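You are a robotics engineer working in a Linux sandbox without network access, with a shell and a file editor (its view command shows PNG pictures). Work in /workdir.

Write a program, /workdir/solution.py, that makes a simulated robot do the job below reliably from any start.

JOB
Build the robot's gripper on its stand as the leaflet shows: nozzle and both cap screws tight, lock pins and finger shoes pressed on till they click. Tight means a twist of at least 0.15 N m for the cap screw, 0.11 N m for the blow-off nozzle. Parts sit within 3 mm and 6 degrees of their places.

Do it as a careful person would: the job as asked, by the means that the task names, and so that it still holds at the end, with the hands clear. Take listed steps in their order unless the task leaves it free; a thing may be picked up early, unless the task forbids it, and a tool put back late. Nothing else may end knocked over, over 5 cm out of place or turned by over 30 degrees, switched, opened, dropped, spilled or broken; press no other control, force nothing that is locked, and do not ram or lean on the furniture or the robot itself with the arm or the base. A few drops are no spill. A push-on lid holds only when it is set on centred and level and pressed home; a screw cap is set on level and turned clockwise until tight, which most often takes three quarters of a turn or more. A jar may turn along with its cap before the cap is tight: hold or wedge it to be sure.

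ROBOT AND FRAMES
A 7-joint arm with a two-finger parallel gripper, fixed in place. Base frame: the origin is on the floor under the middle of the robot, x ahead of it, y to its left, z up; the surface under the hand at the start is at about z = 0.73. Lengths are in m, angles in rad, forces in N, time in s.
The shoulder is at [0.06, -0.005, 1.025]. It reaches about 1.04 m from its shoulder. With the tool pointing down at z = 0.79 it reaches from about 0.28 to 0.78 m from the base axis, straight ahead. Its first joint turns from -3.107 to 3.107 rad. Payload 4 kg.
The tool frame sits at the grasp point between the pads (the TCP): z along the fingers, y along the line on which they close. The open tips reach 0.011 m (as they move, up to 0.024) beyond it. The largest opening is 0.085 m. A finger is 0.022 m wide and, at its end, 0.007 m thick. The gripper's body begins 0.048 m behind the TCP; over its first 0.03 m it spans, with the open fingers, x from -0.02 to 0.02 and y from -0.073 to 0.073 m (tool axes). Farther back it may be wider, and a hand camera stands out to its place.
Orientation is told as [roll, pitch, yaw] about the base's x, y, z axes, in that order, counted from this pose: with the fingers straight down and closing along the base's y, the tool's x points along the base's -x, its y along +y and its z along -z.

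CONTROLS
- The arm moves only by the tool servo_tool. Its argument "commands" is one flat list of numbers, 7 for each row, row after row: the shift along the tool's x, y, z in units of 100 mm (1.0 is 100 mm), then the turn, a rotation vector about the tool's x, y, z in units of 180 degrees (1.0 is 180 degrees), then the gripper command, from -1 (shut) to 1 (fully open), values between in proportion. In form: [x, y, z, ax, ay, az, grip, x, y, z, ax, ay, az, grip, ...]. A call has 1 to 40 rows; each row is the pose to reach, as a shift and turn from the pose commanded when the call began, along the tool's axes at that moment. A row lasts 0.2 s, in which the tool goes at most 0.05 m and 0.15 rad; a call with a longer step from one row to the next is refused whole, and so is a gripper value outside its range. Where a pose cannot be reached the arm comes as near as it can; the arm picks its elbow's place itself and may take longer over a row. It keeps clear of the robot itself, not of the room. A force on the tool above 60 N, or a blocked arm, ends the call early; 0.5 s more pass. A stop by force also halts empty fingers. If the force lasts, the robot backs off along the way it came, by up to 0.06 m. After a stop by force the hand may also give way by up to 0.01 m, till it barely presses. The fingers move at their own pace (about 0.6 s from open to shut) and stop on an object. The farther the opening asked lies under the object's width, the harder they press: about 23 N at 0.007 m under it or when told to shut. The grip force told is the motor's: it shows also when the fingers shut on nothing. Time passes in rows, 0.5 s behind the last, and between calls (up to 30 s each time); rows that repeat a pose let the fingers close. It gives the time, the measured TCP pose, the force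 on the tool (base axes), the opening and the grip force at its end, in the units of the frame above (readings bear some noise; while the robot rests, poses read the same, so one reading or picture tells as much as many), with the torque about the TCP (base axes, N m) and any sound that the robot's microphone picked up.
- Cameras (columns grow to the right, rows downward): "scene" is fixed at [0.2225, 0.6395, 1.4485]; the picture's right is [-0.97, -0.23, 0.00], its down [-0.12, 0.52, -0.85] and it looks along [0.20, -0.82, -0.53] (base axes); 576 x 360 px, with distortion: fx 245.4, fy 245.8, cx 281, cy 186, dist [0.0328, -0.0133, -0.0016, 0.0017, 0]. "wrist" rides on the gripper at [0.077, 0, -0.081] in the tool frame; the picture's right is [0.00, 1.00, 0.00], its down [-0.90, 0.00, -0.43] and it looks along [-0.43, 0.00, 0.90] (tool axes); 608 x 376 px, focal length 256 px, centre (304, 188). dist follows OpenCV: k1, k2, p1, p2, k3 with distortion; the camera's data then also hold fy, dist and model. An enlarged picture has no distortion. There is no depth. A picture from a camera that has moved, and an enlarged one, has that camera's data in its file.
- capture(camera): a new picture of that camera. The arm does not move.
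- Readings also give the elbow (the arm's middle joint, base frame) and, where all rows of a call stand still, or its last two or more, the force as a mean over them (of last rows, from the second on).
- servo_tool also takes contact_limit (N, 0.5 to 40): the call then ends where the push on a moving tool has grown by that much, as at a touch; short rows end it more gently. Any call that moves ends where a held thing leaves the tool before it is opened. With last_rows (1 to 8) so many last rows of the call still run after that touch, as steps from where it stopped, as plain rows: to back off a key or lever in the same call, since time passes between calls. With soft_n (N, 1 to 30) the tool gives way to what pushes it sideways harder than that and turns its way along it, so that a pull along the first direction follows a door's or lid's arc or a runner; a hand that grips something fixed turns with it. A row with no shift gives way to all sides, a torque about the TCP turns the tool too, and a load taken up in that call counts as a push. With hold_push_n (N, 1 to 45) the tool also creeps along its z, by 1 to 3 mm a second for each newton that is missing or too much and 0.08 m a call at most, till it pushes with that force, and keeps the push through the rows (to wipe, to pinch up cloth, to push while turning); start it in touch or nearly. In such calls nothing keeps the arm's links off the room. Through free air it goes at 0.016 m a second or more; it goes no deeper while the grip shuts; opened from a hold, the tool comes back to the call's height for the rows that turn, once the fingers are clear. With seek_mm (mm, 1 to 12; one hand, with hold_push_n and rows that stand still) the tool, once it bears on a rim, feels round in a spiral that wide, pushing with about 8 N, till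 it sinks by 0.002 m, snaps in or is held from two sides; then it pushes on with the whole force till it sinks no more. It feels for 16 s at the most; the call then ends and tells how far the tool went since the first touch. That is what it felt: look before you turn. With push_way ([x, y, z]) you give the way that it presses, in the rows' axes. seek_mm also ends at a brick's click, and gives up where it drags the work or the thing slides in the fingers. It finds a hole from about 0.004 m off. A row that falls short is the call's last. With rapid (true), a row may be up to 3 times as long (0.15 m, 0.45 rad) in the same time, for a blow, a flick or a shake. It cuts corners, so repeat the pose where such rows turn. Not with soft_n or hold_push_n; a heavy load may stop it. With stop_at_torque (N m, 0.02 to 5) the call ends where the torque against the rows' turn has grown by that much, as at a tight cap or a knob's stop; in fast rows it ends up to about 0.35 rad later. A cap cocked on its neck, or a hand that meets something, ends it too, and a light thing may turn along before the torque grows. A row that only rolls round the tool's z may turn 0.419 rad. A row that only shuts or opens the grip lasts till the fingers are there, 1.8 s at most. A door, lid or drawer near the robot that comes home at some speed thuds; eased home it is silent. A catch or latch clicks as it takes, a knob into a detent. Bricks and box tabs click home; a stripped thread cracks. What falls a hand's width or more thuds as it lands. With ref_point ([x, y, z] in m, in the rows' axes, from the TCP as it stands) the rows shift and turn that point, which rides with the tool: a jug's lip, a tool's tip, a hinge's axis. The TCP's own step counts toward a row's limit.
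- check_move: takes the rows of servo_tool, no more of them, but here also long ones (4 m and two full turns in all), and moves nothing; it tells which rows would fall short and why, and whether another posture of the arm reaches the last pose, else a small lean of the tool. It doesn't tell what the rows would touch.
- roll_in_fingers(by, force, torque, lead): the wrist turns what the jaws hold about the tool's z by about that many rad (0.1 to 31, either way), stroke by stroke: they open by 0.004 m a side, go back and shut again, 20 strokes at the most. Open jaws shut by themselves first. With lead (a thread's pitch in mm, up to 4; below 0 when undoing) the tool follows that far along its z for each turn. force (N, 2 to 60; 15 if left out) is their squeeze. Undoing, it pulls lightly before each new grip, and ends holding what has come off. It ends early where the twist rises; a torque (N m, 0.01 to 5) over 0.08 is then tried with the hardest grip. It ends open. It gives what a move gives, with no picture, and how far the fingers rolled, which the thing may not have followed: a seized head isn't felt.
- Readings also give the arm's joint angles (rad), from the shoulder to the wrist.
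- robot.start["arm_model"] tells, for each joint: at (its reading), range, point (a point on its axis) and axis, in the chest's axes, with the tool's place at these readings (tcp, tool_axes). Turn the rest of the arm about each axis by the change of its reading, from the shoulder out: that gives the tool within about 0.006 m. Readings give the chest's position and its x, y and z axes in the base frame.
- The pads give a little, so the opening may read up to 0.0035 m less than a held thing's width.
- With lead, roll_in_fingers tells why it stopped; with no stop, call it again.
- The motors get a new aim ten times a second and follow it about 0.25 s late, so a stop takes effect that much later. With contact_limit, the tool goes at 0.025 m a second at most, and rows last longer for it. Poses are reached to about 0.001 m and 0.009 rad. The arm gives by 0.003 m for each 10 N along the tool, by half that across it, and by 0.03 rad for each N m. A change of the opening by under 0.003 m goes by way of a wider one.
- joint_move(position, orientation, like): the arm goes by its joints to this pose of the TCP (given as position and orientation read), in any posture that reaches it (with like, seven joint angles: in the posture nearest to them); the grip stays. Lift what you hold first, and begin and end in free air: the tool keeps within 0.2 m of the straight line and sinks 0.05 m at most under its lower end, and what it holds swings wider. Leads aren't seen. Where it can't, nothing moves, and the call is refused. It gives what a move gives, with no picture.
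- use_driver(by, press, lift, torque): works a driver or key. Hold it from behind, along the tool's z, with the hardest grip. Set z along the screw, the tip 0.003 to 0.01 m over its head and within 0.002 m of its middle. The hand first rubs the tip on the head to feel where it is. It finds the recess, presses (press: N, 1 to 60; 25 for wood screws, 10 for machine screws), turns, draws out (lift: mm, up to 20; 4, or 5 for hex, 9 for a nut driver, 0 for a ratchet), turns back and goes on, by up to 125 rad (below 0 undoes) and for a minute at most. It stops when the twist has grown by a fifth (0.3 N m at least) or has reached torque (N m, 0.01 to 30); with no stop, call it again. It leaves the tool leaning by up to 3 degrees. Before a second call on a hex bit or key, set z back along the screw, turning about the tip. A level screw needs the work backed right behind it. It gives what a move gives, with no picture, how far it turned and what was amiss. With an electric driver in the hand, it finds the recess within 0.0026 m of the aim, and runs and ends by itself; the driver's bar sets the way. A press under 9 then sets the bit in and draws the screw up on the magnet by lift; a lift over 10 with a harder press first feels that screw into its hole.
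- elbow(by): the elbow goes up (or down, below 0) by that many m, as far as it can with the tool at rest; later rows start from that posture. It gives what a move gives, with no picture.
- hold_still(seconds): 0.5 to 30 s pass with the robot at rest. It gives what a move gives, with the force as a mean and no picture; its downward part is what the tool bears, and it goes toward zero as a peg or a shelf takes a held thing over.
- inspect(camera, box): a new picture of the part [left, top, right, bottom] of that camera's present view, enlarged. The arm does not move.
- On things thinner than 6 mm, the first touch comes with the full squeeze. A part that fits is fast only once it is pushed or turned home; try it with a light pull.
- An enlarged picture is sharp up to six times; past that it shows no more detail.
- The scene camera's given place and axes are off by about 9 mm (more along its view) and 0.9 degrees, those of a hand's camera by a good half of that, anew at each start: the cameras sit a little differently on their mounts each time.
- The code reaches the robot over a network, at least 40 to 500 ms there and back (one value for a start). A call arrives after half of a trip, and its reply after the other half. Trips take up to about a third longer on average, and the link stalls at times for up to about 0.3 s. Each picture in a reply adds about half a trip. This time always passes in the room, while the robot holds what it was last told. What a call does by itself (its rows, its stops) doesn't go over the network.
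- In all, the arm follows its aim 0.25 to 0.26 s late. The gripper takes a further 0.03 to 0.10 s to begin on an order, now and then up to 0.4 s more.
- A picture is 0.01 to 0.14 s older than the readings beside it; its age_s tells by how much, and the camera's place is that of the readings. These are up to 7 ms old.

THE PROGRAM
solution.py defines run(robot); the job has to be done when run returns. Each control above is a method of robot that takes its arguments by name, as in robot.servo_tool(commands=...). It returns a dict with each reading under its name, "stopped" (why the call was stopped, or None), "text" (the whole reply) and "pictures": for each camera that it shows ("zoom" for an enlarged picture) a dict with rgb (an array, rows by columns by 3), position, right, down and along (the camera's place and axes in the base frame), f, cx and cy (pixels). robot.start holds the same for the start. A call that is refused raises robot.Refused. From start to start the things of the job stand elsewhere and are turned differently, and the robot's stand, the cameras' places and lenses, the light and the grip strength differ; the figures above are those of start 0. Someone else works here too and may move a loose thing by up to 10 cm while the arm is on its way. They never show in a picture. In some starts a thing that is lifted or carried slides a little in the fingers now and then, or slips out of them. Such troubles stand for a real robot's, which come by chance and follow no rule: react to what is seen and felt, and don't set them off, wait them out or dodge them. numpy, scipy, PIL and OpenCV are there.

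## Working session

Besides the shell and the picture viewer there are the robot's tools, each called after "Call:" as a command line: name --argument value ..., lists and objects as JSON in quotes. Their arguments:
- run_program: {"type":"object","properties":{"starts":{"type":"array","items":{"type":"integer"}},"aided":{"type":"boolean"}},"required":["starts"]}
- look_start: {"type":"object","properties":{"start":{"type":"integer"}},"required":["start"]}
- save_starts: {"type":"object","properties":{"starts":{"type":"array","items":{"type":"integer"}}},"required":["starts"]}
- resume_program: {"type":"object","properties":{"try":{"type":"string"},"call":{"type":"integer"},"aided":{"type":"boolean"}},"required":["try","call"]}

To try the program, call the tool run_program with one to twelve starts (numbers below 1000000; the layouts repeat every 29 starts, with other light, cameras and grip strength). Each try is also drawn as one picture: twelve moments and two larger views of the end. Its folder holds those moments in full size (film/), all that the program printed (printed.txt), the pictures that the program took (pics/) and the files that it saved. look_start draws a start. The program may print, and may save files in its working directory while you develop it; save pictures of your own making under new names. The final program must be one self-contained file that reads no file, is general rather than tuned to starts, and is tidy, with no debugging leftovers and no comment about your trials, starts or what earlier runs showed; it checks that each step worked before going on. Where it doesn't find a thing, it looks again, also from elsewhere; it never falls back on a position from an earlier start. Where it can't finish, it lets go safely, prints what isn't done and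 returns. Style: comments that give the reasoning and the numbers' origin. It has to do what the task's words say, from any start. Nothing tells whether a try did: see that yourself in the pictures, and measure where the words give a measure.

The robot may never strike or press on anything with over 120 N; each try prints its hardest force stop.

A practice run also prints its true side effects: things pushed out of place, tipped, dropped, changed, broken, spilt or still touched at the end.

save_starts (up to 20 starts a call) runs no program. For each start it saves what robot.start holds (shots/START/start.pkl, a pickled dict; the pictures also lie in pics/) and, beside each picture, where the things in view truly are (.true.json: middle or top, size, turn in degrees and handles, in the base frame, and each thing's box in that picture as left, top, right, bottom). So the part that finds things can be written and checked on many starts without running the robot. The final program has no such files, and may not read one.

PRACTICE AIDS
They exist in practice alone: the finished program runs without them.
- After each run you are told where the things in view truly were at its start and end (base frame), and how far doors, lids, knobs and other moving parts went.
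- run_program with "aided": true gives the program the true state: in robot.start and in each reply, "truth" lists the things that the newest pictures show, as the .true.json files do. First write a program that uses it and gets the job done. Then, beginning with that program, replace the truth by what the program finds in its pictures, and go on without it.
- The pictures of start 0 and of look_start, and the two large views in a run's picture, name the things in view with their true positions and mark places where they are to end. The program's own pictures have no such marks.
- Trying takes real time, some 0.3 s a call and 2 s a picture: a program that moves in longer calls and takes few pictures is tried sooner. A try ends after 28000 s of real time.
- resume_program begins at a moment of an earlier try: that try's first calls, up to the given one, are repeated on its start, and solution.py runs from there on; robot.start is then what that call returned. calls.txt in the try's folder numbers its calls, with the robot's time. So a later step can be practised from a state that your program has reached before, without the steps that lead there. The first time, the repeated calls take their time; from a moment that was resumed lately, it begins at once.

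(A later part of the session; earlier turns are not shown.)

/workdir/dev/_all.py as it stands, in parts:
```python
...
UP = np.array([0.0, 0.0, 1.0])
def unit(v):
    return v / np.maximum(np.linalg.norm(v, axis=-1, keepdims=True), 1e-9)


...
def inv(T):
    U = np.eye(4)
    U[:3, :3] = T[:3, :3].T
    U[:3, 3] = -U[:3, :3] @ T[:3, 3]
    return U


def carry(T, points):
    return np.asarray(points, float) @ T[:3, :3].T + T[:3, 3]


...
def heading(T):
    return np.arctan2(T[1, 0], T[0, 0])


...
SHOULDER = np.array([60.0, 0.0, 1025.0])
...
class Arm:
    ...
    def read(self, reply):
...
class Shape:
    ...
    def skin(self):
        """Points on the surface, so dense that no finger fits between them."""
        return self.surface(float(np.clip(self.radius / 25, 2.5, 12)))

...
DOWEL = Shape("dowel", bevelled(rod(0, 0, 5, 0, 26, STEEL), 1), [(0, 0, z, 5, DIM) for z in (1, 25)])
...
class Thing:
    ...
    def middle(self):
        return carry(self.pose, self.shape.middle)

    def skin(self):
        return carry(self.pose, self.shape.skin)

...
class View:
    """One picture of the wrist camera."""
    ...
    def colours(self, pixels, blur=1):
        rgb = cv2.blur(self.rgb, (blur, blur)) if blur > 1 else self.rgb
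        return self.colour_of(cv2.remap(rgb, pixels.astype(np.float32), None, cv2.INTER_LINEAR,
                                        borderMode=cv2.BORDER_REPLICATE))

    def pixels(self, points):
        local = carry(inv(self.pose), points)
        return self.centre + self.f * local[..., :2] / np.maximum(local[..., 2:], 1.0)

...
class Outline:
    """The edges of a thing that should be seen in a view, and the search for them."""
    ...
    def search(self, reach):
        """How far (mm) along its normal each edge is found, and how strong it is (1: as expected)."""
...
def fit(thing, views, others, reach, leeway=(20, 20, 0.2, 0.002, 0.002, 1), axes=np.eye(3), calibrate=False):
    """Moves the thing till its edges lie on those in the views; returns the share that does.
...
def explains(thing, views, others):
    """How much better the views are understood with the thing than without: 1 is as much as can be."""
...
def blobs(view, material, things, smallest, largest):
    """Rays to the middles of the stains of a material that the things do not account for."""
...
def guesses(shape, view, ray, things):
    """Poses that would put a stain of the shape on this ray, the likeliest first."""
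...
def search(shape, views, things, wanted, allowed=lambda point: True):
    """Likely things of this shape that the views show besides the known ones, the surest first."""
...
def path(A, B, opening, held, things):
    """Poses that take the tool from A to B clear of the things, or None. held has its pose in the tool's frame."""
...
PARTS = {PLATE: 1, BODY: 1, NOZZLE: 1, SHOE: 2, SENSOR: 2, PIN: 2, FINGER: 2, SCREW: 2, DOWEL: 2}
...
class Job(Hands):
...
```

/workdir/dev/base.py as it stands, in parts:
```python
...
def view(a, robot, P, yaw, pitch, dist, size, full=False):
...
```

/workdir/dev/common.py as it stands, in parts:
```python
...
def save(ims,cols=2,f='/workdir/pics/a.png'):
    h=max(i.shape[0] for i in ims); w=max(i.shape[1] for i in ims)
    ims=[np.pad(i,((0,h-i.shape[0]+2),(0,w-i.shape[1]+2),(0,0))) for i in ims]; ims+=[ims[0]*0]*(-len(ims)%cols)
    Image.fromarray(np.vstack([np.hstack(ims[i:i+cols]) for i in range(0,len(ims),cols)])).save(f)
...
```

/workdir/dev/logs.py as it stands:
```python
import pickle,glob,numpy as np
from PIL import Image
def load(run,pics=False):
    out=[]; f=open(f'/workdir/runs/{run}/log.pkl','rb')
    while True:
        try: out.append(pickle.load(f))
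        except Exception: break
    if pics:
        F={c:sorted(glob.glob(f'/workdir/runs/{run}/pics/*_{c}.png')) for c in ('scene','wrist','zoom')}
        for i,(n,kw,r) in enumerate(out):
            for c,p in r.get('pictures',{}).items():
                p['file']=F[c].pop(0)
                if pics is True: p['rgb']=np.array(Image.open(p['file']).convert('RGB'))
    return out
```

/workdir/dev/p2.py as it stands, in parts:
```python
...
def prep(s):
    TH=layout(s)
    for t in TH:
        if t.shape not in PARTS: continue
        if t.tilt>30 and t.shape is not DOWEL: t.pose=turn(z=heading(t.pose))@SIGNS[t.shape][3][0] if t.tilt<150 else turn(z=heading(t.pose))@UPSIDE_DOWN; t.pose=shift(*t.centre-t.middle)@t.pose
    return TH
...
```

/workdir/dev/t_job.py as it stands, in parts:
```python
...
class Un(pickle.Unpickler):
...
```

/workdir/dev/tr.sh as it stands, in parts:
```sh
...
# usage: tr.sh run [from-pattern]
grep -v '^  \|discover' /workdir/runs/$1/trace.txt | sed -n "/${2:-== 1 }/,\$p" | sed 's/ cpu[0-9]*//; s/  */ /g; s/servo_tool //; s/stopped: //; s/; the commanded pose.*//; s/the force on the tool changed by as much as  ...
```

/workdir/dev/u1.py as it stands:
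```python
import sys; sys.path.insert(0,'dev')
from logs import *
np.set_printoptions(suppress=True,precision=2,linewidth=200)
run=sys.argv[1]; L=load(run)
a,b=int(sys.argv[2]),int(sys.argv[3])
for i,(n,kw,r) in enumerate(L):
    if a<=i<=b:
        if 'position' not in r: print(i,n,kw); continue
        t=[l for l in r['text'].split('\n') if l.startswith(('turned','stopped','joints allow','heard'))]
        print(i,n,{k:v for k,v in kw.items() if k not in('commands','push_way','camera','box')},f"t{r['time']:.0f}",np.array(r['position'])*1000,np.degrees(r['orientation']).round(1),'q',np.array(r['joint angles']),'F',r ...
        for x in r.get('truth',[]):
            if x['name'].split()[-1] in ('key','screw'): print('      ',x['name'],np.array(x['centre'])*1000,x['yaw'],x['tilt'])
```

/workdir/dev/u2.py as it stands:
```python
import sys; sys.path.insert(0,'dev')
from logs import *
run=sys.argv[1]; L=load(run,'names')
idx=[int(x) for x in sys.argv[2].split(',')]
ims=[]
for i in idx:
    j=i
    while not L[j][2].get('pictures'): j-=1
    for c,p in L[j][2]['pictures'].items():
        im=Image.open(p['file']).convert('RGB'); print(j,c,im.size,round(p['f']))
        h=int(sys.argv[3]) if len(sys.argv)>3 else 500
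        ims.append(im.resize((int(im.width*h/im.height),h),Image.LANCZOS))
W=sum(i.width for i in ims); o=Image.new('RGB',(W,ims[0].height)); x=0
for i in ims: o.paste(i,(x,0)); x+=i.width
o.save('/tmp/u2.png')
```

View /tmp/u2.png

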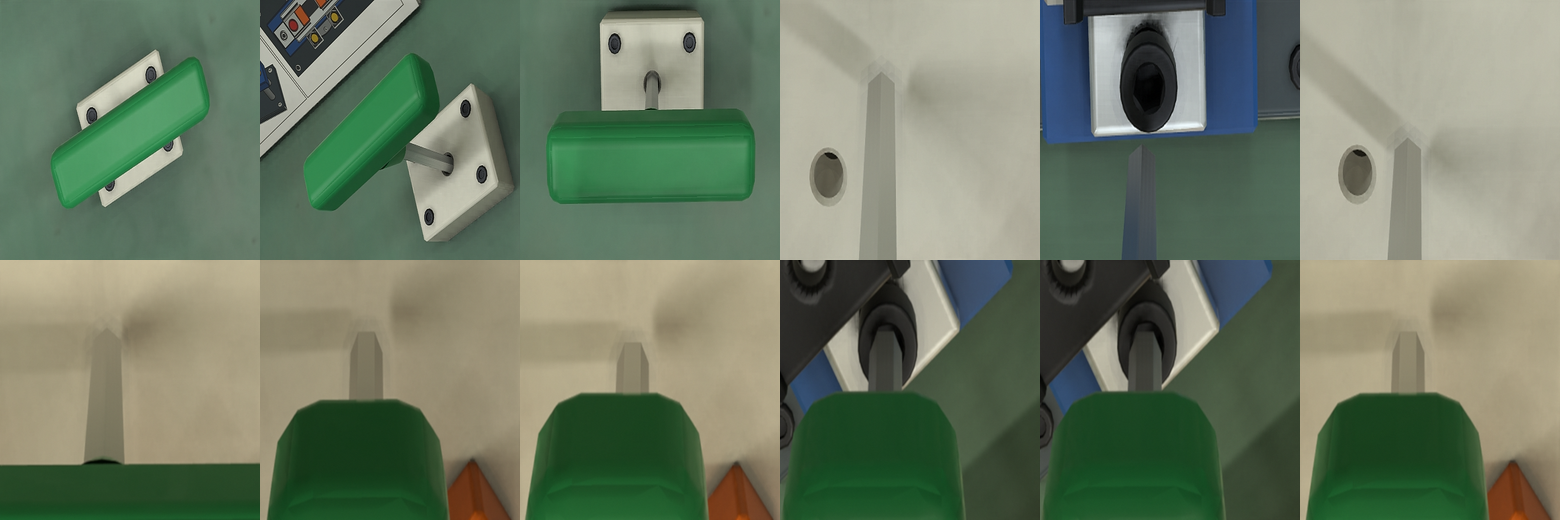

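```bash
cd /workdir; sed -n '40,60p' runs/022_start16/trace.txt | sed 's/ cpu[0-9]*//' | cut -c1-200; python3 dev/u1.py 022_start16 186 198 | cut -c1-250; python3 dev/u2.py 022_start16 196,198,692,694 330; ls runs/020_start3
```

```text
[143 313s] == 3 mounting the left screw
[149 325s]  measure cap screw [-218. -106.   12.] b0.89 err [-1.2  0.1 -1.2] tilt 2/0
[149 325s]  plan 2/0 w13 o25/25 c0.2/0.2 at[ 4. -4.]
[157 339s]  pick True width 12.6
[161 349s]  hold [0. 0. 0.] 0.0deg err [-0.5 -0.5 -0.4] tilt 0/1
[164 355s]    . servo_tool {'contact_limit': 7} | stopped in row 13: the force on the tool changed by as much as was asked; the commanded pose now lies on the row's line, as far along as the tool got 
[164 355s]  lowered [-0.2  0.5  0.6] F [-0.1  2.5  0.1]
[170 366s]  measure cap screw [-67.   0.  64.] b0.88 err [-0.4  0.6 -1. ] tilt 0/2
[170 366s] == 4 mounting the right screw
[176 378s]  measure cap screw [ 86. -65.  12.] b0.82 err [-0.7 -0.3 -0.7] tilt 0/0
[176 378s]  plan 0/0 w13 o25/25 c0.0/0.2 at[-4. -4.]
[183 392s]  pick True width 11.6
[187 400s]  hold [0. 0. 0.] 0.0deg err [-0.6 -0.2  0.4] tilt 0/0
[191 408s]    . servo_tool {'contact_limit': 7} | stopped in row 12: the force on the tool changed by as much as was asked; the commanded pose now lies on the row's line, as far along as the tool got 
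[192 410s]  press 10 False z 55.5 F [-3.5  0.7  9.2]
[192 410s]  lowered [0.6 0.5 4.5] F [-3.5  0.7  9.2]
[198 421s]  measure cap screw [65.  1. 62.] b0.86 err [-1.2 -0.4 -6.7] tilt 0/2
[198 421s] == 5 tightening the screws
[202 427s]  measure cap screw [-67.  -0.  63.] b0.87 err [-0.8  0.5 -1.6] tilt 0/2
[202 427s]  hex -9.5 (-130.0, 795.0) 0.5
[206 434s]  measure cap screw [65.  1. 66.] b0.93 err [-1.2 -0.4 -3.1] tilt 0/2
186 servo_tool {} t400 [ 665.2 -175.9  856.8] [ 0.   0.1 90. ] q [-0.14  0.94  0.35  1.02 -0.29  1.23 -1.12] F [-0.2, 0.2, -0.4] w 0.0116 ["joints allow a turn about the tool's z of: [2.269, -4.712]"]
       cap screw [665. -39. 795.] -130.0 2
       cap screw [ 665. -171.  825.] -59.0 0
       t-handle hex key [ 798. -335.  796.] -90.0 0
187 inspect {'camera': 'wrist', 'box': [267, 196, 332, 280]}
188 servo_tool {'contact_limit': 5} t402 [ 665.8 -175.3  841.8] [ 0.   0.1 90. ] q [-0.14  0.95  0.34  1.03 -0.29  1.2  -1.12] F [0.0, 0.5, -0.6] w 0.0116 ["joints allow a turn about the tool's z of: [2.269, -4.712]"]
       cap screw [665. -39. 795.] -130.0 2
       cap screw [ 666. -170.  810.] -59.0 0
       t-handle hex key [ 798. -335.  796.] -90.0 0
189 servo_tool {'contact_limit': 5} t403 [ 665.8 -175.5  842.2] [ 0.   0.1 90. ] q [-0.14  0.95  0.34  1.03 -0.29  1.2  -1.12] F [0.3, -0.1, -1.0] w 0.0116 ["joints allow a turn about the tool's z of: [2.269, -4.712]"]
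       cap screw [665. -39. 795.] -130.0 2
       cap screw [ 666. -170.  811.] -59.0 0
       t-handle hex key [ 798. -335.  796.] -90.0 0
190 servo_tool {'contact_limit': 5} t405 [ 665.1 -176.2  840.9] [ 0.   0.1 90. ] q [-0.14  0.95  0.34  1.04 -0.3   1.2  -1.12] F [1.0, -0.3, 0.2] w 0.0116 ["joints allow a turn about the tool's z of: [2.269, -4.712]"]
       cap screw [665. -39. 795.] -130.0 2
       cap screw [ 665. -171.  809.] -59.0 0
       t-handle hex key [ 798. -335.  796.] -90.0 0
191 servo_tool {'contact_limit': 7} t408 [ 665.1 -175.7  830.3] [ 0.   0.1 90. ] q [-0.14  0.96  0.34  1.05 -0.3   1.18 -1.11] F [-0.5, 0.4, 0.5] w 0.0116 ["joints allow a turn about the tool's z of: [2.269, -4.712]", 'stopped in row 12: the force on
       cap screw [665. -39. 795.] -130.0 2
       cap screw [ 665. -171.  799.] -59.0 2
       t-handle hex key [ 798. -335.  796.] -90.0 0
192 servo_tool {'hold_push_n': 10} t410 [ 665.8 -175.9  829.9] [-0.1  0.  90. ] q [-0.14  0.96  0.34  1.04 -0.3   1.18 -1.11] F [-3.5, 0.7, 9.2] w 0.0116 ["joints allow a turn about the tool's z of: [2.269, -4.712]"]
       cap screw [665. -39. 795.] -130.0 2
       cap screw [ 666. -170.  799.] -59.0 2
       t-handle hex key [ 798. -335.  796.] -90.0 0
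193 servo_tool {} t412 [ 665.6 -175.8  829.8] [ 0.  0. 90.] q [-0.14  0.96  0.34  1.04 -0.3   1.18 -1.11] F [-0.1, 0.2, 0.7] w 0.0255 ["joints allow a turn about the tool's z of: [2.269, -4.712]"]
       cap screw [665. -39. 795.] -130.0 2
       cap screw [ 666. -170.  799.] -59.0 2
       t-handle hex key [ 798. -335.  796.] -90.0 0
194 servo_tool {'contact_limit': 15} t414 [ 664.6 -177.3  869.4] [ 0.2  0.5 90. ] q [-0.14  0.92  0.35  1.   -0.28  1.26 -1.13] F [0.0, -0.1, -0.2] w 0.0255 ["joints allow a turn about the tool's z of: [2.094, -4.712]"]
       cap screw [665. -39. 795.] -130.0 2
       cap screw [ 666. -170.  799.] -59.0 2
       t-handle hex key [ 798. -335.  796.] -90.0 0
195 servo_tool {} t418 [ 617.8 -156.3  882.5] [ -0.1  17.1 163.8] q [-0.27  0.61  0.02  1.62 -0.02  0.61  0.01] F [0.4, -0.1, 0.4] w 0.0851 ["joints allow a turn about the tool's z of: [3.84, -3.84]"]
       cap screw [665. -39. 795.] -130.0 2
       cap screw [ 666. -170.  799.] -59.0 2
       t-handle hex key [ 798. -335.  796.] -90.0 0
196 inspect {'camera': 'wrist', 'box': [270, 116, 334, 180]}
197 servo_tool {} t421 [ 596.3 -190.5  864.5] [-31.4  21.4 151.4] q [-1.01  0.78 -0.56  1.73 -0.46  0.49  0.64] F [-1.1, 0.2, 0.6] w 0.0851 ["joints allow a turn about the tool's z of: [4.189, -3.84]"]
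       cap screw [665. -39. 795.] -130.0 2
       cap screw [ 666. -170.  799.] -59.0 2
       t-handle hex key [ 798. -335.  796.] -90.0 0
198 inspect {'camera': 'wrist', 'box': [262, 114, 337, 179]}
196 zoom (608, 376) 1507
198 zoom (608, 376) 1484
692 zoom (608, 376) 1507
694 zoom (608, 376) 1484
calls.txt
film
film.png
log.pkl
pics
printed.txt
solution.py
state01_69.pkl
state02_69.pkl
state03_97.pkl
state04_121.pkl
state05_146.pkl
state06_173.pkl
state07_201.pkl
state08_232.pkl
state08_331.pkl
state10_424.pkl
state11_447.pkl
state12_461.pkl
state13_487.pkl
state14_512.pkl
state15_537.pkl
state16_564.pkl
state17_590.pkl
state18_618.pkl
state19_646.pkl
trace.txt
```

View /tmp/u2.png

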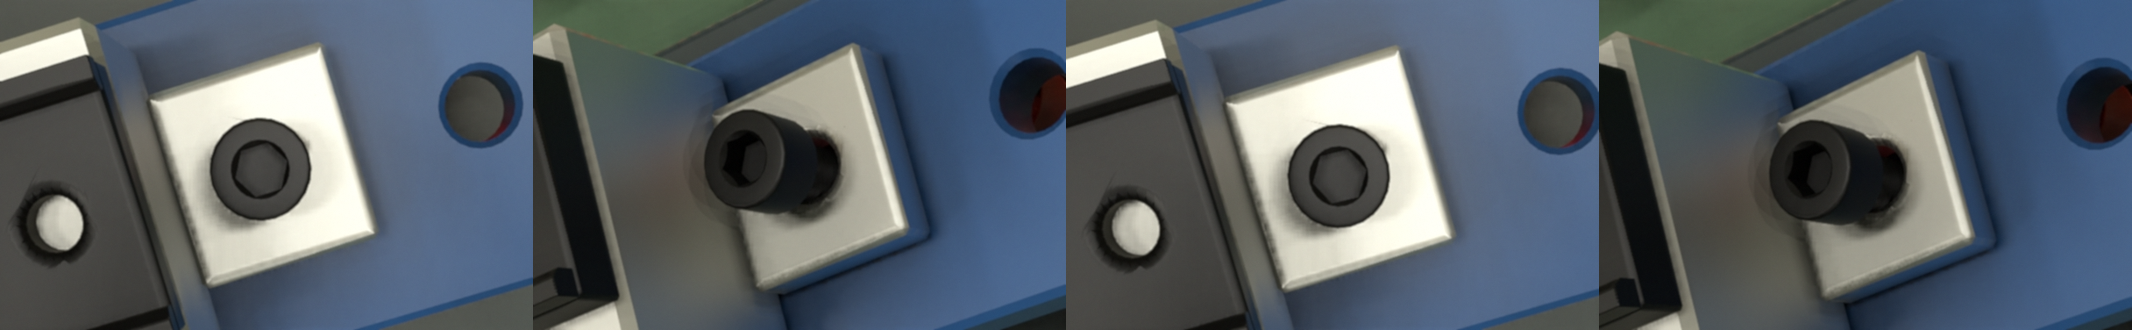

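```bash
cd /workdir; sed 's/ cpu[0-9]*//' runs/020_start10/trace.txt | cut -c1-170 | sed -n '8,75p'; python3 - <<'E'
import sys; sys.path.insert(0,'dev')
from logs import *
L=load('020_start10','names')
last=None
for i,(n,kw,r) in enumerate(L):
    d=[(np.round(np.array(x['centre'])*1000).tolist(),x['tilt']) for x in r.get('truth',[]) if 'dowel' in x['name']]
    if d!=last and d and i>90 and i<200: print(i,n,d); last=d
E
```

```text
[70 119s]  discover adapter plate [ 266. -198.    7.] b0.80
[70 119s]  discover gripper body [211.  27.  27.] b0.79
[70 119s]  discover nozzle [-174.   38.   59.] b0.90
[76 145s]  measure finger shoe [-110.  -29.   12.] b0.55 err [0.4 0.1 2.6] dyaw 78.9 tilt 91/180
[76 145s]  measure finger shoe [-110.  -29.   10.] b0.92 err [ 1.3 -0.1  1.1] dyaw 0.3 tilt 0/180
[76 145s]  discover finger shoe [-187.  -60.   38.] b0.61 [-110.  -29.   10.] b0.92
[76 145s]  discover jaw sensor [-93. 117.  22.] b0.66 [-339. -102.   22.] b0.57
[76 145s]  discover lock pin [-284.  214.   18.] b0.70 [-199.  114.   18.] b0.50
[76 145s]  discover finger [141. 158.  28.] b0.89 [308. 277.  28.] b0.81
[80 169s]  measure cap screw [44. 22. 17.] b0.76 err [ 0.9 -0.1 -6.2] tilt 0/0
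[80 169s]  measure cap screw [41. 23. 18.] b0.65 err [ 2.2  2.7 -5. ] tilt 0/0
[80 169s]  discover cap screw [-62. 148.  13.] b0.63 [44. 22. 17.] b0.76
[80 169s]  discover dowel [-205.   80.   13.] b0.66 [-129.   19.   13.] b0.55
[80 169s] == 1 clearing the stand
[84 177s]  measure cap screw [44. 22. 17.] b0.75 err [ 0.8 -0.1 -6.1] tilt 0/0
[84 177s]  measure cap screw [41. 24. 18.] b0.65 err [ 2.3  2.5 -5.1] tilt 0/0
[84 177s]  plan 0/0 w13 o25/25 c0.1/0.0 at[-7. -4.]
[93 195s]  pick True width 12.6
[95 201s]  hold [-2.5  0.1 -3.4] 2.2deg err [-1.1 -2.1 -2. ] tilt 2/0
[99 208s]  lowered [-1.5 -1.5 -2.5] F [-1.7 -2.4  0.1]
[101 211s] == 2 mounting the plate
[105 219s]  measure adapter plate [ 266. -198.    7.] b0.77 err [ 0.5  0.3 -0. ] dyaw -0.0 tilt 0/0
[105 219s]  plan 0/0 w54 o66/66 c0.0/0.2 at[ 0. -4.]
[113 233s]  pick True width 53.9
[115 237s]  hold [0. 0. 0.] 0.0deg err [0.6 0.3 0.4] dyaw 0.0 tilt 1/0
[119 245s]    . servo_tool {'contact_limit': 7} | stopped in row 12: the force on the tool changed by as much as was asked; the commanded pose now lies on the row's line,
[119 245s]  lowered [0.2 0.3 0.2] F [-0.5  1.  -2.6]
[125 255s]  measure adapter plate [16.  0. 45.] b0.72 err [ 1.   0.1 -2. ] dyaw 0.0 tilt 0/0
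[125 255s] == 3 mounting the left dowel
[129 262s]  measure dowel [-204.   80.   12.] b0.52 err [ 0.7  0.1 -1.4] tilt 0/0
[129 262s]  measure dowel [-204.   80.   12.] b0.50 err [ 0.7  0.1 -1.3] tilt 0/0
[129 262s]  plan 0/0 w10 o22/22 c0.0/0.0 at[-4. -5.]
[137 277s]  pick True width 9.5
[138 280s]    . servo_tool {} | stopped in row 9: the held thing left the tool; the commanded pose is now the measured one 
[138 280s] !! TROUBLE <run_path>.Trouble: the dowel has left the fingers
[140 283s] == 3 mounting the left dowel
[144 288s]  measure adapter plate [16.  0. 46.] b0.80 err [ 1.1 -0.1 -1.1] dyaw -0.0 tilt 0/0
[150 299s]  measure dowel [-94.  39.  14.] b0.00 err [ 20.6 -35.1   0.5] tilt 0/0
[150 299s]  discover dowel
[156 307s]  discover dowel
[196 375s]  discover dowel
[196 375s] !! TROUBLE <run_path>.Trouble: the dowel is not to be seen
[198 397s] == 3 mounting the left dowel
[204 408s]  measure adapter plate [16.  0. 47.] b0.81 err [ 1.1 -0.1  0.1] dyaw -0.0 tilt 0/0
[208 416s]  measure dowel [-93.  38.   9.] b0.00 err [ 20.1 -36.6  -4.2] tilt 0/0
[208 416s]  measure dowel [-92.  38.   8.] b0.00 err [ 19.8 -37.1  -4.7] tilt 0/0
[208 416s]  discover dowel
[214 424s]  discover dowel
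[254 496s]  discover dowel
[254 496s] !! TROUBLE <run_path>.Trouble: the dowel is not to be seen
[256 520s] == 3 mounting the left dowel
[260 527s]  measure adapter plate [16.  0. 47.] b0.79 err [ 1.1 -0.1  0.1] dyaw -0.0 tilt 0/0
[264 534s]  measure dowel [-91.  38.   5.] b0.00 err [ 20.1 -37.9  -8.1] tilt 0/0
[264 534s]  measure dowel [-89.  40.  10.] b0.00 err [ 22.2 -39.8  -3.2] tilt 0/0
[264 534s]  discover dowel
[274 564s]  measure dowel [-4.  2. 59.] b0.00 err [ -16.7 -125.5   46.5] tilt 0/0
[274 564s]  measure dowel [-3.  1. 67.] b0.00 err [ -16.8 -125.9   54.2] tilt 0/0
[274 564s]  discover dowel
[314 623s]  discover dowel
[314 623s] !! TROUBLE <run_path>.Trouble: the dowel is not to be seen
[317 648s] end
91 servo_tool [([695.0, 149.0, 743.0], 0), ([634.0, 74.0, 743.0], 0)]
136 servo_tool [([695.0, 150.0, 743.0], 1), ([634.0, 74.0, 743.0], 0)]
137 servo_tool [([695.0, 150.0, 751.0], 1), ([634.0, 74.0, 743.0], 0)]
138 servo_tool [([703.0, 156.0, 735.0], 90), ([634.0, 74.0, 743.0], 0)]
```

```bash
cd /workdir; cat > /tmp/a.py <<'E'
import sys; sys.path.insert(0,'dev')
from logs import *
L=load('020_start10','names')
def proj(p,P):
    d=np.array(P)-np.array(p['position']); z=d@p['along']; return p['cx']+p['f']*(d@p['right'])/z,p['cy']+p['f']*(d@p['down'])/z, z/p['f']*1000
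tiles=[]
for i in (82,84):
    p=list(L[i][2]['pictures'].values())[0]; tiles.append(Image.open(p['file']).convert('RGB').resize((388,240)))
small=[]
for i in range(145,200):
    for p in L[i][2].get('pictures',{}).values():
        u,v,g=proj(p,(.703,.156,.735))
        if 15<u<593 and 15<v<361:
            r=30/g; small.append(Image.open(p['file']).convert('RGB').crop((int(u-r),int(v-r),int(u+r),int(v+r))).resize((160,160),Image.BICUBIC)); print(i,round(g,2))
o=Image.new('RGB',(1600,400))
for k,t in enumerate(tiles): o.paste(t,(388*k,0))
for k,t in enumerate(small[:10]): o.paste(t,(160*k,240))
o.save('/tmp/u2.png')
E
python3 /tmp/a.py
```

```text
152 0.72
154 0.73
156 0.75
174 0.74
176 0.74
```

View /tmp/u2.png

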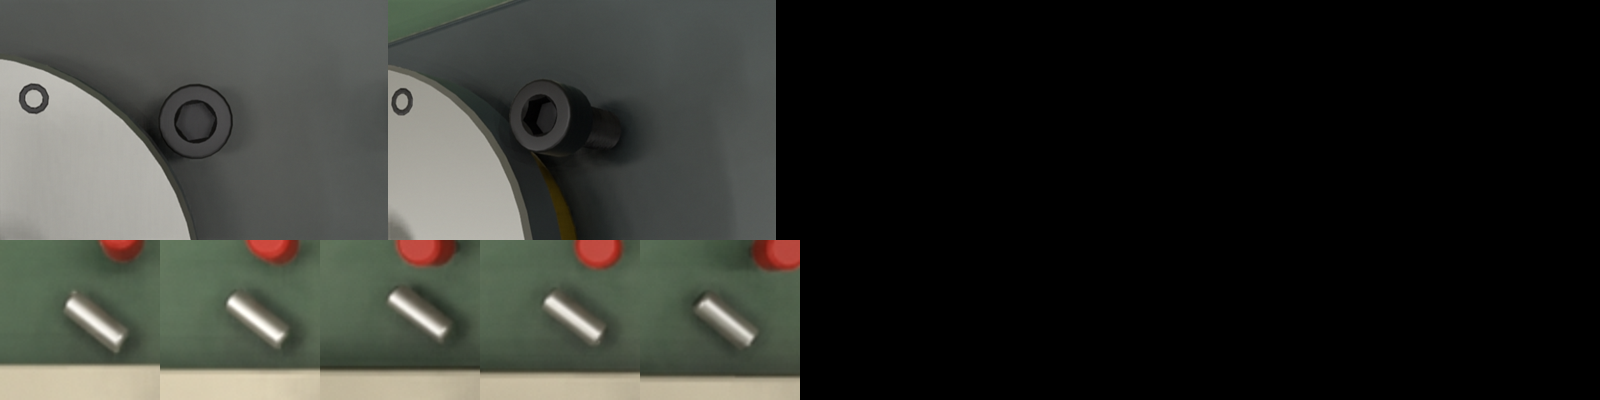

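```bash
cd /workdir; cat > dev/off.py <<'E'
"""offline: source + a run's state + its pictures"""
import os; os.environ['OMP_NUM_THREADS']='1'
import sys,glob; sys.path.insert(0,'/workdir/dev')
import logs
from PIL import Image
exec(''.join(open(f).read() for f in sorted(glob.glob('/workdir/src/*.py')))+open('/workdir/dev/record.py').read()+open('/workdir/dev/t_job.py').read())
REC=None
np.set_printoptions(suppress=True,precision=2,linewidth=200)
def state(run,k):
    f=sorted(glob.glob(f'/workdir/runs/{run}/state{k:02d}_*.pkl'),key=lambda f:int(f.split('_')[-1][:-4]))[0]
    job=Job.__new__(Job); job.__dict__=Un(open(f,'rb')).load()[1]; return job
def views_of(L,job,idx):
    out=[]
    for i in idx:
        for p in L[i][2].get('pictures',{}).values():
            q=dict(p,rgb=np.array(Image.open(p['file']).convert('RGB'))); v=View(q,job.camera,L[i][2].get('gripper_width',.085)*1000); v.i=i; out.append(v)
    return out
def drawn(view,things,size=None):
    im=view.rgb.copy()
    for t in things:
        o=Outline(t,view,[])
        for u,v in view.pixels(carry(t.pose,o.points)): cv2.circle(im,(int(round(u)),int(round(v))),1,(255,0,255),-1)
    return im
E
cat > /tmp/a.py <<'E'
exec(open('/workdir/dev/off.py').read())
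run='020_start10'; L=logs.load(run,'names'); job=state(run,3)
V=views_of(L,job,(152,154,156))
things=[t for t in job.things if not (t.shape is DOWEL and t.middle[0]>680)]
P=np.array([703,156,735.])
for v in V:
    print(v.i,[(np.round(v.pose[:3,3]+r*(735-v.pose[2,3])/r[2]),round(a)) for r,a,c in blobs(v,BRIGHT,things,20,500)])
v=V[1]; ray=unit(P-v.pose[:3,3])
for pose in guesses(DOWEL,v,ray,things):
    t=Thing(DOWEL,pose); print('guess',t.middle,pose[:3,2]); e=fit(t,V,things,5,(20,20,4,.002,.002,1)); print('   ',t.middle,t.pose[:3,2],e,explains(t,V,things))
print([(t.middle,t.belief) for t in search(DOWEL,V,things,1)])
t=Thing(DOWEL,pose)
for s in np.arange(-8,8.1,1):
    p=P+s*unit(np.cross(UP,guesses(DOWEL,v,ray,things)[0][:3,2])+1e-3*np.array([1,0,0])); print(s,v.colours(v.pixels(p[None,None]))[0,0])
E
python3 /tmp/a.py
```

```text
152 [(array([703., 156., 735.]), 214), (array([650., -50., 735.]), 36), (array([617., -74., 735.]), 402), (array([583., -50., 735.]), 37), (array([578., -70., 735.]), 75)]
154 [(array([703., 156., 735.]), 220), (array([648., -64., 735.]), 47), (array([645., -45., 735.]), 47), (array([644., -83., 735.]), 56), (array([610., -67., 735.]), 410), (array([610., -40., 735.]), 39), (array([577., -45., 735.]), 39)]
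156 [(array([703., 156., 735.]), 208), (array([644., -60., 735.]), 39), (array([604., -60., 735.]), 403)]
guess [703. 156. 735.] [0.71 0.71 0.  ]
    [705.69 153.   735.37] [ 0.7   0.72 -0.  ] 0.22063164346931136 -0.15626821
guess [703. 156. 735.] [-0.71 -0.71  0.  ]
    [705.59 152.98 735.37] [-0.7  -0.71  0.  ] 0.21766114857406302 -0.1489123
[]
-8.0 [-0.14 -0.14 -0.42]
-7.0 [-0.09 -0.14 -0.45]
-6.0 [-0.02 -0.13 -0.39]
-5.0 [ 0.03 -0.12 -0.23]
-4.0 [ 0.05 -0.11 -0.1 ]
-3.0 [ 0.04 -0.08  0.1 ]
-2.0 [ 0.02 -0.04  0.43]
-1.0 [ 0.01 -0.02  0.71]
0.0 [0.   0.   0.83]
1.0 [ 0.01 -0.    0.79]
2.0 [ 0.02 -0.04  0.41]
3.0 [ 0.03 -0.09  0.09]
4.0 [-0.01 -0.13 -0.15]
5.0 [-0.08 -0.14 -0.31]
6.0 [-0.1  -0.14 -0.29]
7.0 [-0.1  -0.12 -0.28]
8.0 [-0.11 -0.14 -0.27]
```

```bash
cd /workdir; sed -n 1,60p dev/p2.py; ls shots | tr '\n' ' '
```

```text
from p1 import *
import p1
def prep(s):
    TH=layout(s)
    for t in TH:
        if t.shape not in PARTS: continue
        if t.tilt>30 and t.shape is not DOWEL: t.pose=turn(z=heading(t.pose))@SIGNS[t.shape][3][0] if t.tilt<150 else turn(z=heading(t.pose))@UPSIDE_DOWN; t.pose=shift(*t.centre-t.middle)@t.pose
    return TH
if __name__=='__main__':
  for a in sys.argv[1:]:
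    s,name=a.split(':'); TH=prep(int(s)); S=inv(TH[0].pose)
    for t in TH:
        if t.shape.name.split()[-1]==name:
            o=[x for x in TH if x is not t]
            near=sorted([(round(clearance(t,[x],40)+0,1) if False else round(x.distance(t.skin()).min(),1),x.shape.name) for x in o])[:3]
            print(a,'S',carry(S,t.middle).round(0),'r %.0f'%np.linalg.norm((t.middle-SHOULDER)[:2]),'tilt',t.tilt,'yaw-az %.0f'%np.degrees((heading(t.pose)-np.arctan2(t.middle[1],t.middle[0]-60)+PI)%(2*PI)-PI),near)
0 1 10 11 12 13 14 15 16 17 18 19 2 20 21 22 23 24 25 26 27 28 3 4 5 6 7 8 9 
```

```bash
cd /workdir; cat > /tmp/a.py <<'E'
import sys; sys.path.insert(0,'/workdir/dev')
from p2 import *
for s in range(29):
    TH=prep(s); S=inv(TH[0].pose); out=[]
    for t in TH:
        if t.shape not in PARTS: continue
        m=carry(S,t.middle); foot=t.skin()[:,2].min()-730
        if abs(foot)>1.6 or t.tilt>3: out.append(f"{t.shape.name.split()[-1]}({m[0]:.0f},{m[1]:.0f}) f{foot:.0f}"+(f" t{t.tilt}" if t.tilt>3 else ''))
    print(s,'stand r%.0f yaw%.0f'%(np.linalg.norm((TH[0].pose[:3,3]-SHOULDER)[:2]),np.degrees(heading(TH[0].pose))),'; '.join(out))
E
python3 /tmp/a.py
```

```text
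0 stand r556 yaw-90 screw(-330,98) f-1 t79; shoe(-266,-16) f28; screw(73,21) f10; shoe(-211,11) f28; nozzle(-174,37) f16
1 stand r558 yaw-90 screw(77,-5) f10; shoe(-220,18) f28; shoe(-182,-49) f28; nozzle(-174,37) f16
2 stand r564 yaw-90 shoe(-238,-46) f28; shoe(-193,-54) f28; nozzle(-174,37) f16
3 stand r558 yaw-90 shoe(-204,-15) f28; shoe(-253,-61) f28; nozzle(-174,37) f16
4 stand r564 yaw-90 screw(80,4) f10; shoe(-294,16) f28; shoe(-231,-43) f28; nozzle(-174,37) f16
5 stand r558 yaw-90 screw(89,0) f10; shoe(-270,-11) f28; shoe(-284,35) f28; nozzle(-174,37) f16
6 stand r558 yaw-90 pin(-87,52) f10; shoe(-173,-28) f28; screw(-64,-2) f10; pin(-407,-139) f0 t90; shoe(-269,7) f28; nozzle(-174,37) f16
7 stand r558 yaw-90 sensor(82,-49) f10 t93; screw(-206,85) f-1 t79; shoe(-285,28) f28; screw(55,21) f10; shoe(-263,-32) f28; nozzle(-174,37) f16; dowel(-19,42) f10
8 stand r607 yaw-90 body(160,47) f2; pin(-108,115) f0 t90; shoe(-275,-13) f28; shoe(-274,41) f28; nozzle(-174,37) f16
9 stand r566 yaw-90 sensor(4,-116) f14; dowel(-11,-148) f14; pin(-268,94) f0 t90; shoe(-178,-52) f28; shoe(-190,3) f28; nozzle(-174,37) f16
10 stand r558 yaw-90 shoe(-187,-61) f28; shoe(-110,-30) f-0 t180; nozzle(-174,37) f16
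11 stand r607 yaw-90 dowel(42,-28) f10; pin(-250,-95) f8 t11; shoe(-196,-46) f28; shoe(-243,-44) f28; nozzle(-174,37) f16
12 stand r558 yaw-90 shoe(-214,33) f28; shoe(-215,-21) f28; nozzle(-174,37) f16
13 stand r574 yaw-135 sensor(108,-7) f10; pin(-138,-88) f8 t4; shoe(-274,-17) f28; shoe(-201,-43) f28; nozzle(-174,37) f16
14 stand r566 yaw-90 sensor(-227,106) f-0 t93; screw(-34,40) f10; shoe(-233,23) f28; pin(-84,14) f10; shoe(-272,-23) f28; nozzle(-174,37) f16
15 stand r556 yaw-90 shoe(-247,-20) f28; screw(114,23) f10; shoe(-231,44) f28; nozzle(-174,37) f16
16 stand r615 yaw-90 shoe(-300,22) f28; pin(87,6) f10; shoe(-230,6) f28; nozzle(-174,37) f16
17 stand r558 yaw-90 dowel(47,-34) f10; shoe(-259,32) f28; shoe(-157,-14) f28; nozzle(-174,37) f16
18 stand r556 yaw-90 shoe(-233,30) f28; pin(-137,-39) f8 t7; shoe(-288,-44) f28; nozzle(-174,37) f16
19 stand r558 yaw-90 dowel(-11,-46) f10; dowel(-83,-15) f10; screw(19,-46) f10; shoe(-272,-3) f28; shoe(-276,39) f28; nozzle(-174,37) f16
20 stand r575 yaw-135 dowel(-73,34) f10; sensor(-54,-5) f10; dowel(-18,-165) f-1 t45; shoe(-187,-42) f28; shoe(-256,3) f28; nozzle(-174,37) f16
21 stand r566 yaw-90 dowel(-49,10) f10; shoe(-312,-10) f28; screw(78,16) f10; shoe(-209,-12) f28; nozzle(-174,37) f16
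22 stand r558 yaw-90 sensor(-273,98) f-0 t93; shoe(-213,-63) f28; shoe(-197,-3) f28; nozzle(-174,37) f16
23 stand r558 yaw-90 screw(54,-159) f14; shoe(-238,-6) f28; shoe(-176,-59) f28; nozzle(-174,37) f16
24 stand r656 yaw-90 shoe(-259,-1) f28; shoe(-213,-47) f28; nozzle(-174,37) f16
25 stand r558 yaw-90 screw(-54,-2) f9 t80; shoe(-283,26) f28; shoe(-224,-27) f28; nozzle(-174,37) f16
26 stand r556 yaw-90 body(56,95) f2; shoe(-265,24) f28; shoe(-219,-9) f28; nozzle(-174,37) f16
27 stand r556 yaw-90 body(24,76) f2; sensor(-277,-134) f-0 t93; screw(84,-20) f10; shoe(-269,1) f28; shoe(-208,35) f28; nozzle(-174,37) f16
28 stand r658 yaw-90 screw(47,-33) f10; pin(-139,69) f8 t4; shoe(-283,28) f28; screw(130,-18) f-1 t80; pin(-341,8) f8; shoe(-188,-37) f28; nozzle(-174,37) f16; dowel(0,46) f10
```

```bash
cd /workdir; sed -n '/== 9 /,$p' runs/020_start3/trace.txt | sed 's/ cpu[0-9]*//; s/the force on the tool changed by as much as was asked.*/touch/; s/servo_tool //; s/stopped in //' | grep -v 'plan\|== .*sensor' | cut -c1-175 | tail -72; python3 dev/u2.py 020_start10 72,74,76 260
```

```text
[447 2193s] == 11 tightening the nozzle
[454 2264s]    . roll_in_fingers {'by': 31, 'force': 15, 'torque': 0.16, 'lead': 1.5} | fingers rolled: 16.057 | strokes: 6 
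[455 2315s]    . roll_in_fingers {'by': 31, 'force': 15, 'torque': 0.16, 'lead': 1.5} | fingers rolled: 8.587 | strokes: 5 | stopped: the twist at the wrist rose to the torque
[461 2326s]  measure nozzle [98. -3. 85.] b0.59 err [-0.  -0.9 -0.4] tilt 0/0
[467 2339s]  measure jaw sensor [-291.   99.   22.] b0.93 err [-0.  -1.1  1.4] tilt 0/0
[475 2353s]  pick True width 14.2
[477 2358s]  hold [0. 0. 0.] 0.0deg err [ 0.1 -1.3 -0.2] tilt 0/0
[481 2366s]  lowered [-0.1 -0.3 -0.3] F [-0.7  2.6  4.2]
[487 2375s]  measure jaw sensor [-24. -33.  87.] b0.93 err [-0.1 -0.5  1.8] tilt 0/0
[491 2382s]  measure jaw sensor [ -32. -147.   22.] b0.76 err [ 0.  -0.8  1. ] tilt 0/0
[499 2395s]  pick True width 14.3
[501 2398s]  hold [0. 0. 0.] 0.0deg err [ 0.7 -0.8 -0.2] tilt 0/1
[506 2408s]  lowered [ 0.2  0.1 -0.1] F [ 0.5 -0.3  6.2]
[512 2417s]  measure jaw sensor [ 23. -34.  87.] b0.90 err [-0.4 -1.3  1.9] tilt 0/0
[512 2417s] == 14 mounting the left finger
[516 2424s]  measure finger [ 464. -101.   29.] b0.81 err [ 0.1 -0.9  0.7] dyaw 0.3 tilt 0/0
[524 2438s]  pick True width 12.5
[526 2445s]  hold [0. 0. 0.] 0.0deg err [-0.1 -0.9  0.5] dyaw -0.2 tilt 0/0
[531 2453s]  lowered [-0.   0.2 -0.2] F [-1.9 -2.8  2.3]
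[537 2463s]  measure finger [-33.   0. 128.] b0.65 err [ 0.3 -0.9 -0.2] dyaw 0.2 tilt 0/0
[537 2463s] == 15 mounting the right finger
[541 2471s]  measure finger [368. -31.  28.] b0.81 err [ 0.4 -0.8  0.1] dyaw -0.1 tilt 0/0
[550 2487s]  pick True width 24.0
[552 2493s]  hold [0. 0. 0.] 0.0deg err [ 0.  -1.2  0. ] dyaw -0.3 tilt 0/0
[557 2501s]    . {'contact_limit': 7} | row 9: touch
[558 2518s]    . {'hold_push_n': 10, 'seek_mm': 4} | the tool went since the first touch: [0.0004, 0.0017, -0.0001] 
[558 2518s]  press 10 False z 100.2 F [ 2.2 -1.5  5.6]
[558 2518s]  lowered [2.2 0.9 0.2] F [ 2.2 -1.5  5.6]
[564 2529s]  measure finger [ 32.   1. 128.] b0.62 err [-0.4 -0.4  0.5] dyaw -0.0 tilt 0/0
[564 2529s] == 16 mounting the left pin
[568 2537s]  measure lock pin [-131.   86.   17.] b0.86 err [-0.7 -1.2  0.2] tilt 0/0
[576 2550s]  pick True width 16.0
[578 2555s]  hold [0. 0. 0.] 0.0deg err [-0.1 -1.   0.4] tilt 0/0
[581 2560s]    . {'contact_limit': 7} | row 8: touch
[582 2565s]    . {'hold_push_n': 10, 'seek_mm': 4} | the tool went since the first touch: [0.0, -0.0001, -0.0125] | row 2: it sank and bears again, or is held from two sides; 
[582 2565s]  press 10 False z 98.1 F [-0.3  0.1  0.1]
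[583 2567s]  press 10 False z 97.7 F [-3.9 -0.8  9.9]
[583 2567s]  lowered [-1.1  0.2  3.7] F [-3.9 -0.8  9.9]
[584 2570s]    . {'hold_push_n': 25} | heard: snap 
[584 2570s]  press 25 False z 89.9 F [-9.4  0.2 26. ]
[590 2581s]  measure lock pin [-42.  -0. 110.] b0.96 err [-0.  -1.  -0.6] tilt 0/0
[590 2581s] == 17 mounting the right pin
[594 2587s]  measure lock pin [-154.  135.   35.] b0.60 err [ 0.4 -0.7 17.9] tilt 178/0
[594 2587s]  measure lock pin [-154.  136.   24.] b0.19 err [ 0.7 -0.6  7. ] tilt 169/0
[594 2587s]  measure lock pin [-154.  135.   18.] b0.96 err [ 0.4 -0.6  0.5] tilt 0/0
[603 2604s]  pick True width 15.6
[605 2611s]  hold [0. 0. 0.] 0.0deg err [ 0.1 -1.2 -0.3] tilt 0/1
[610 2621s]    . {'contact_limit': 7} | row 16: touch
[611 2623s]  press 10 False z 97.6 F [-5.3 -1.6  9.2]
[611 2623s]  lowered [-0.1 -0.3  3.6] F [-5.3 -1.6  9.2]
[612 2626s]    . {'hold_push_n': 25} | heard: snap 
[612 2626s]  press 25 False z 89.1 F [-10.4   0.2  23.7]
[618 2636s]  measure lock pin [ 42.   1. 111.] b0.94 err [-0.  -0.8 -0.2] tilt 0/1
[618 2636s] == 18 mounting the left shoe
[624 2647s]  measure finger shoe [-204.  -14.   38.] b0.92 err [ 0.2 -0.7  0.9] dyaw 0.4 tilt 0/0
[632 2661s]  pick True width 23.8
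[636 2670s]  hold [0. 0. 0.] 0.0deg err [-0.7 -1.9 -0.2] dyaw 0.2 tilt 0/0
[639 2677s]    . {'contact_limit': 7} | heard: snap | row 14: touch
[639 2677s]  lowered [-0.4 -0.4  0.2] F [-0.4 -1.   0.1]
[640 2679s]  press 25 False z 144.1 F [-8.4 -0.2 24.8]
[646 2690s]  measure finger shoe [-20.  -0. 154.] b0.86 err [-0.  -0.7  0.4] dyaw -0.5 tilt 0/0
[646 2690s] == 19 mounting the right shoe
[652 2702s]  measure finger shoe [-253.  -60.   38.] b0.93 err [ 0.  -1.   0.5] dyaw -0.2 tilt 0/0
[660 2716s]  pick True width 24.1
[664 2725s]  hold [0. 0. 0.] 0.0deg err [-0.5 -1.2  0.2] dyaw -0.0 tilt 0/0
[668 2732s]    . {'contact_limit': 7} | row 8: touch
[669 2739s]    . {'hold_push_n': 10, 'seek_mm': 4} | the tool went since the first touch: [-0.0025, 0.0022, -0.0117] | heard: snap | row 2: it sank and bears again, or is held
[669 2739s]  press 10 False z 143.9 F [ 1.2 -1.   1.3]
[669 2739s]  lowered [-0.3 -0.2 -0.1] F [ 1.2 -1.   1.3]
[670 2742s]  press 25 False z 143.9 F [-6.2  1.  25.2]
[676 2752s]  measure finger shoe [ 20.   1. 154.] b0.94 err [ 0.6 -0.8 -0.4] dyaw 0.3 tilt 0/0
[677 2755s] end
72 zoom (608, 376) 1359
72 zoom (608, 376) 1359
76 zoom (608, 376) 1304
```

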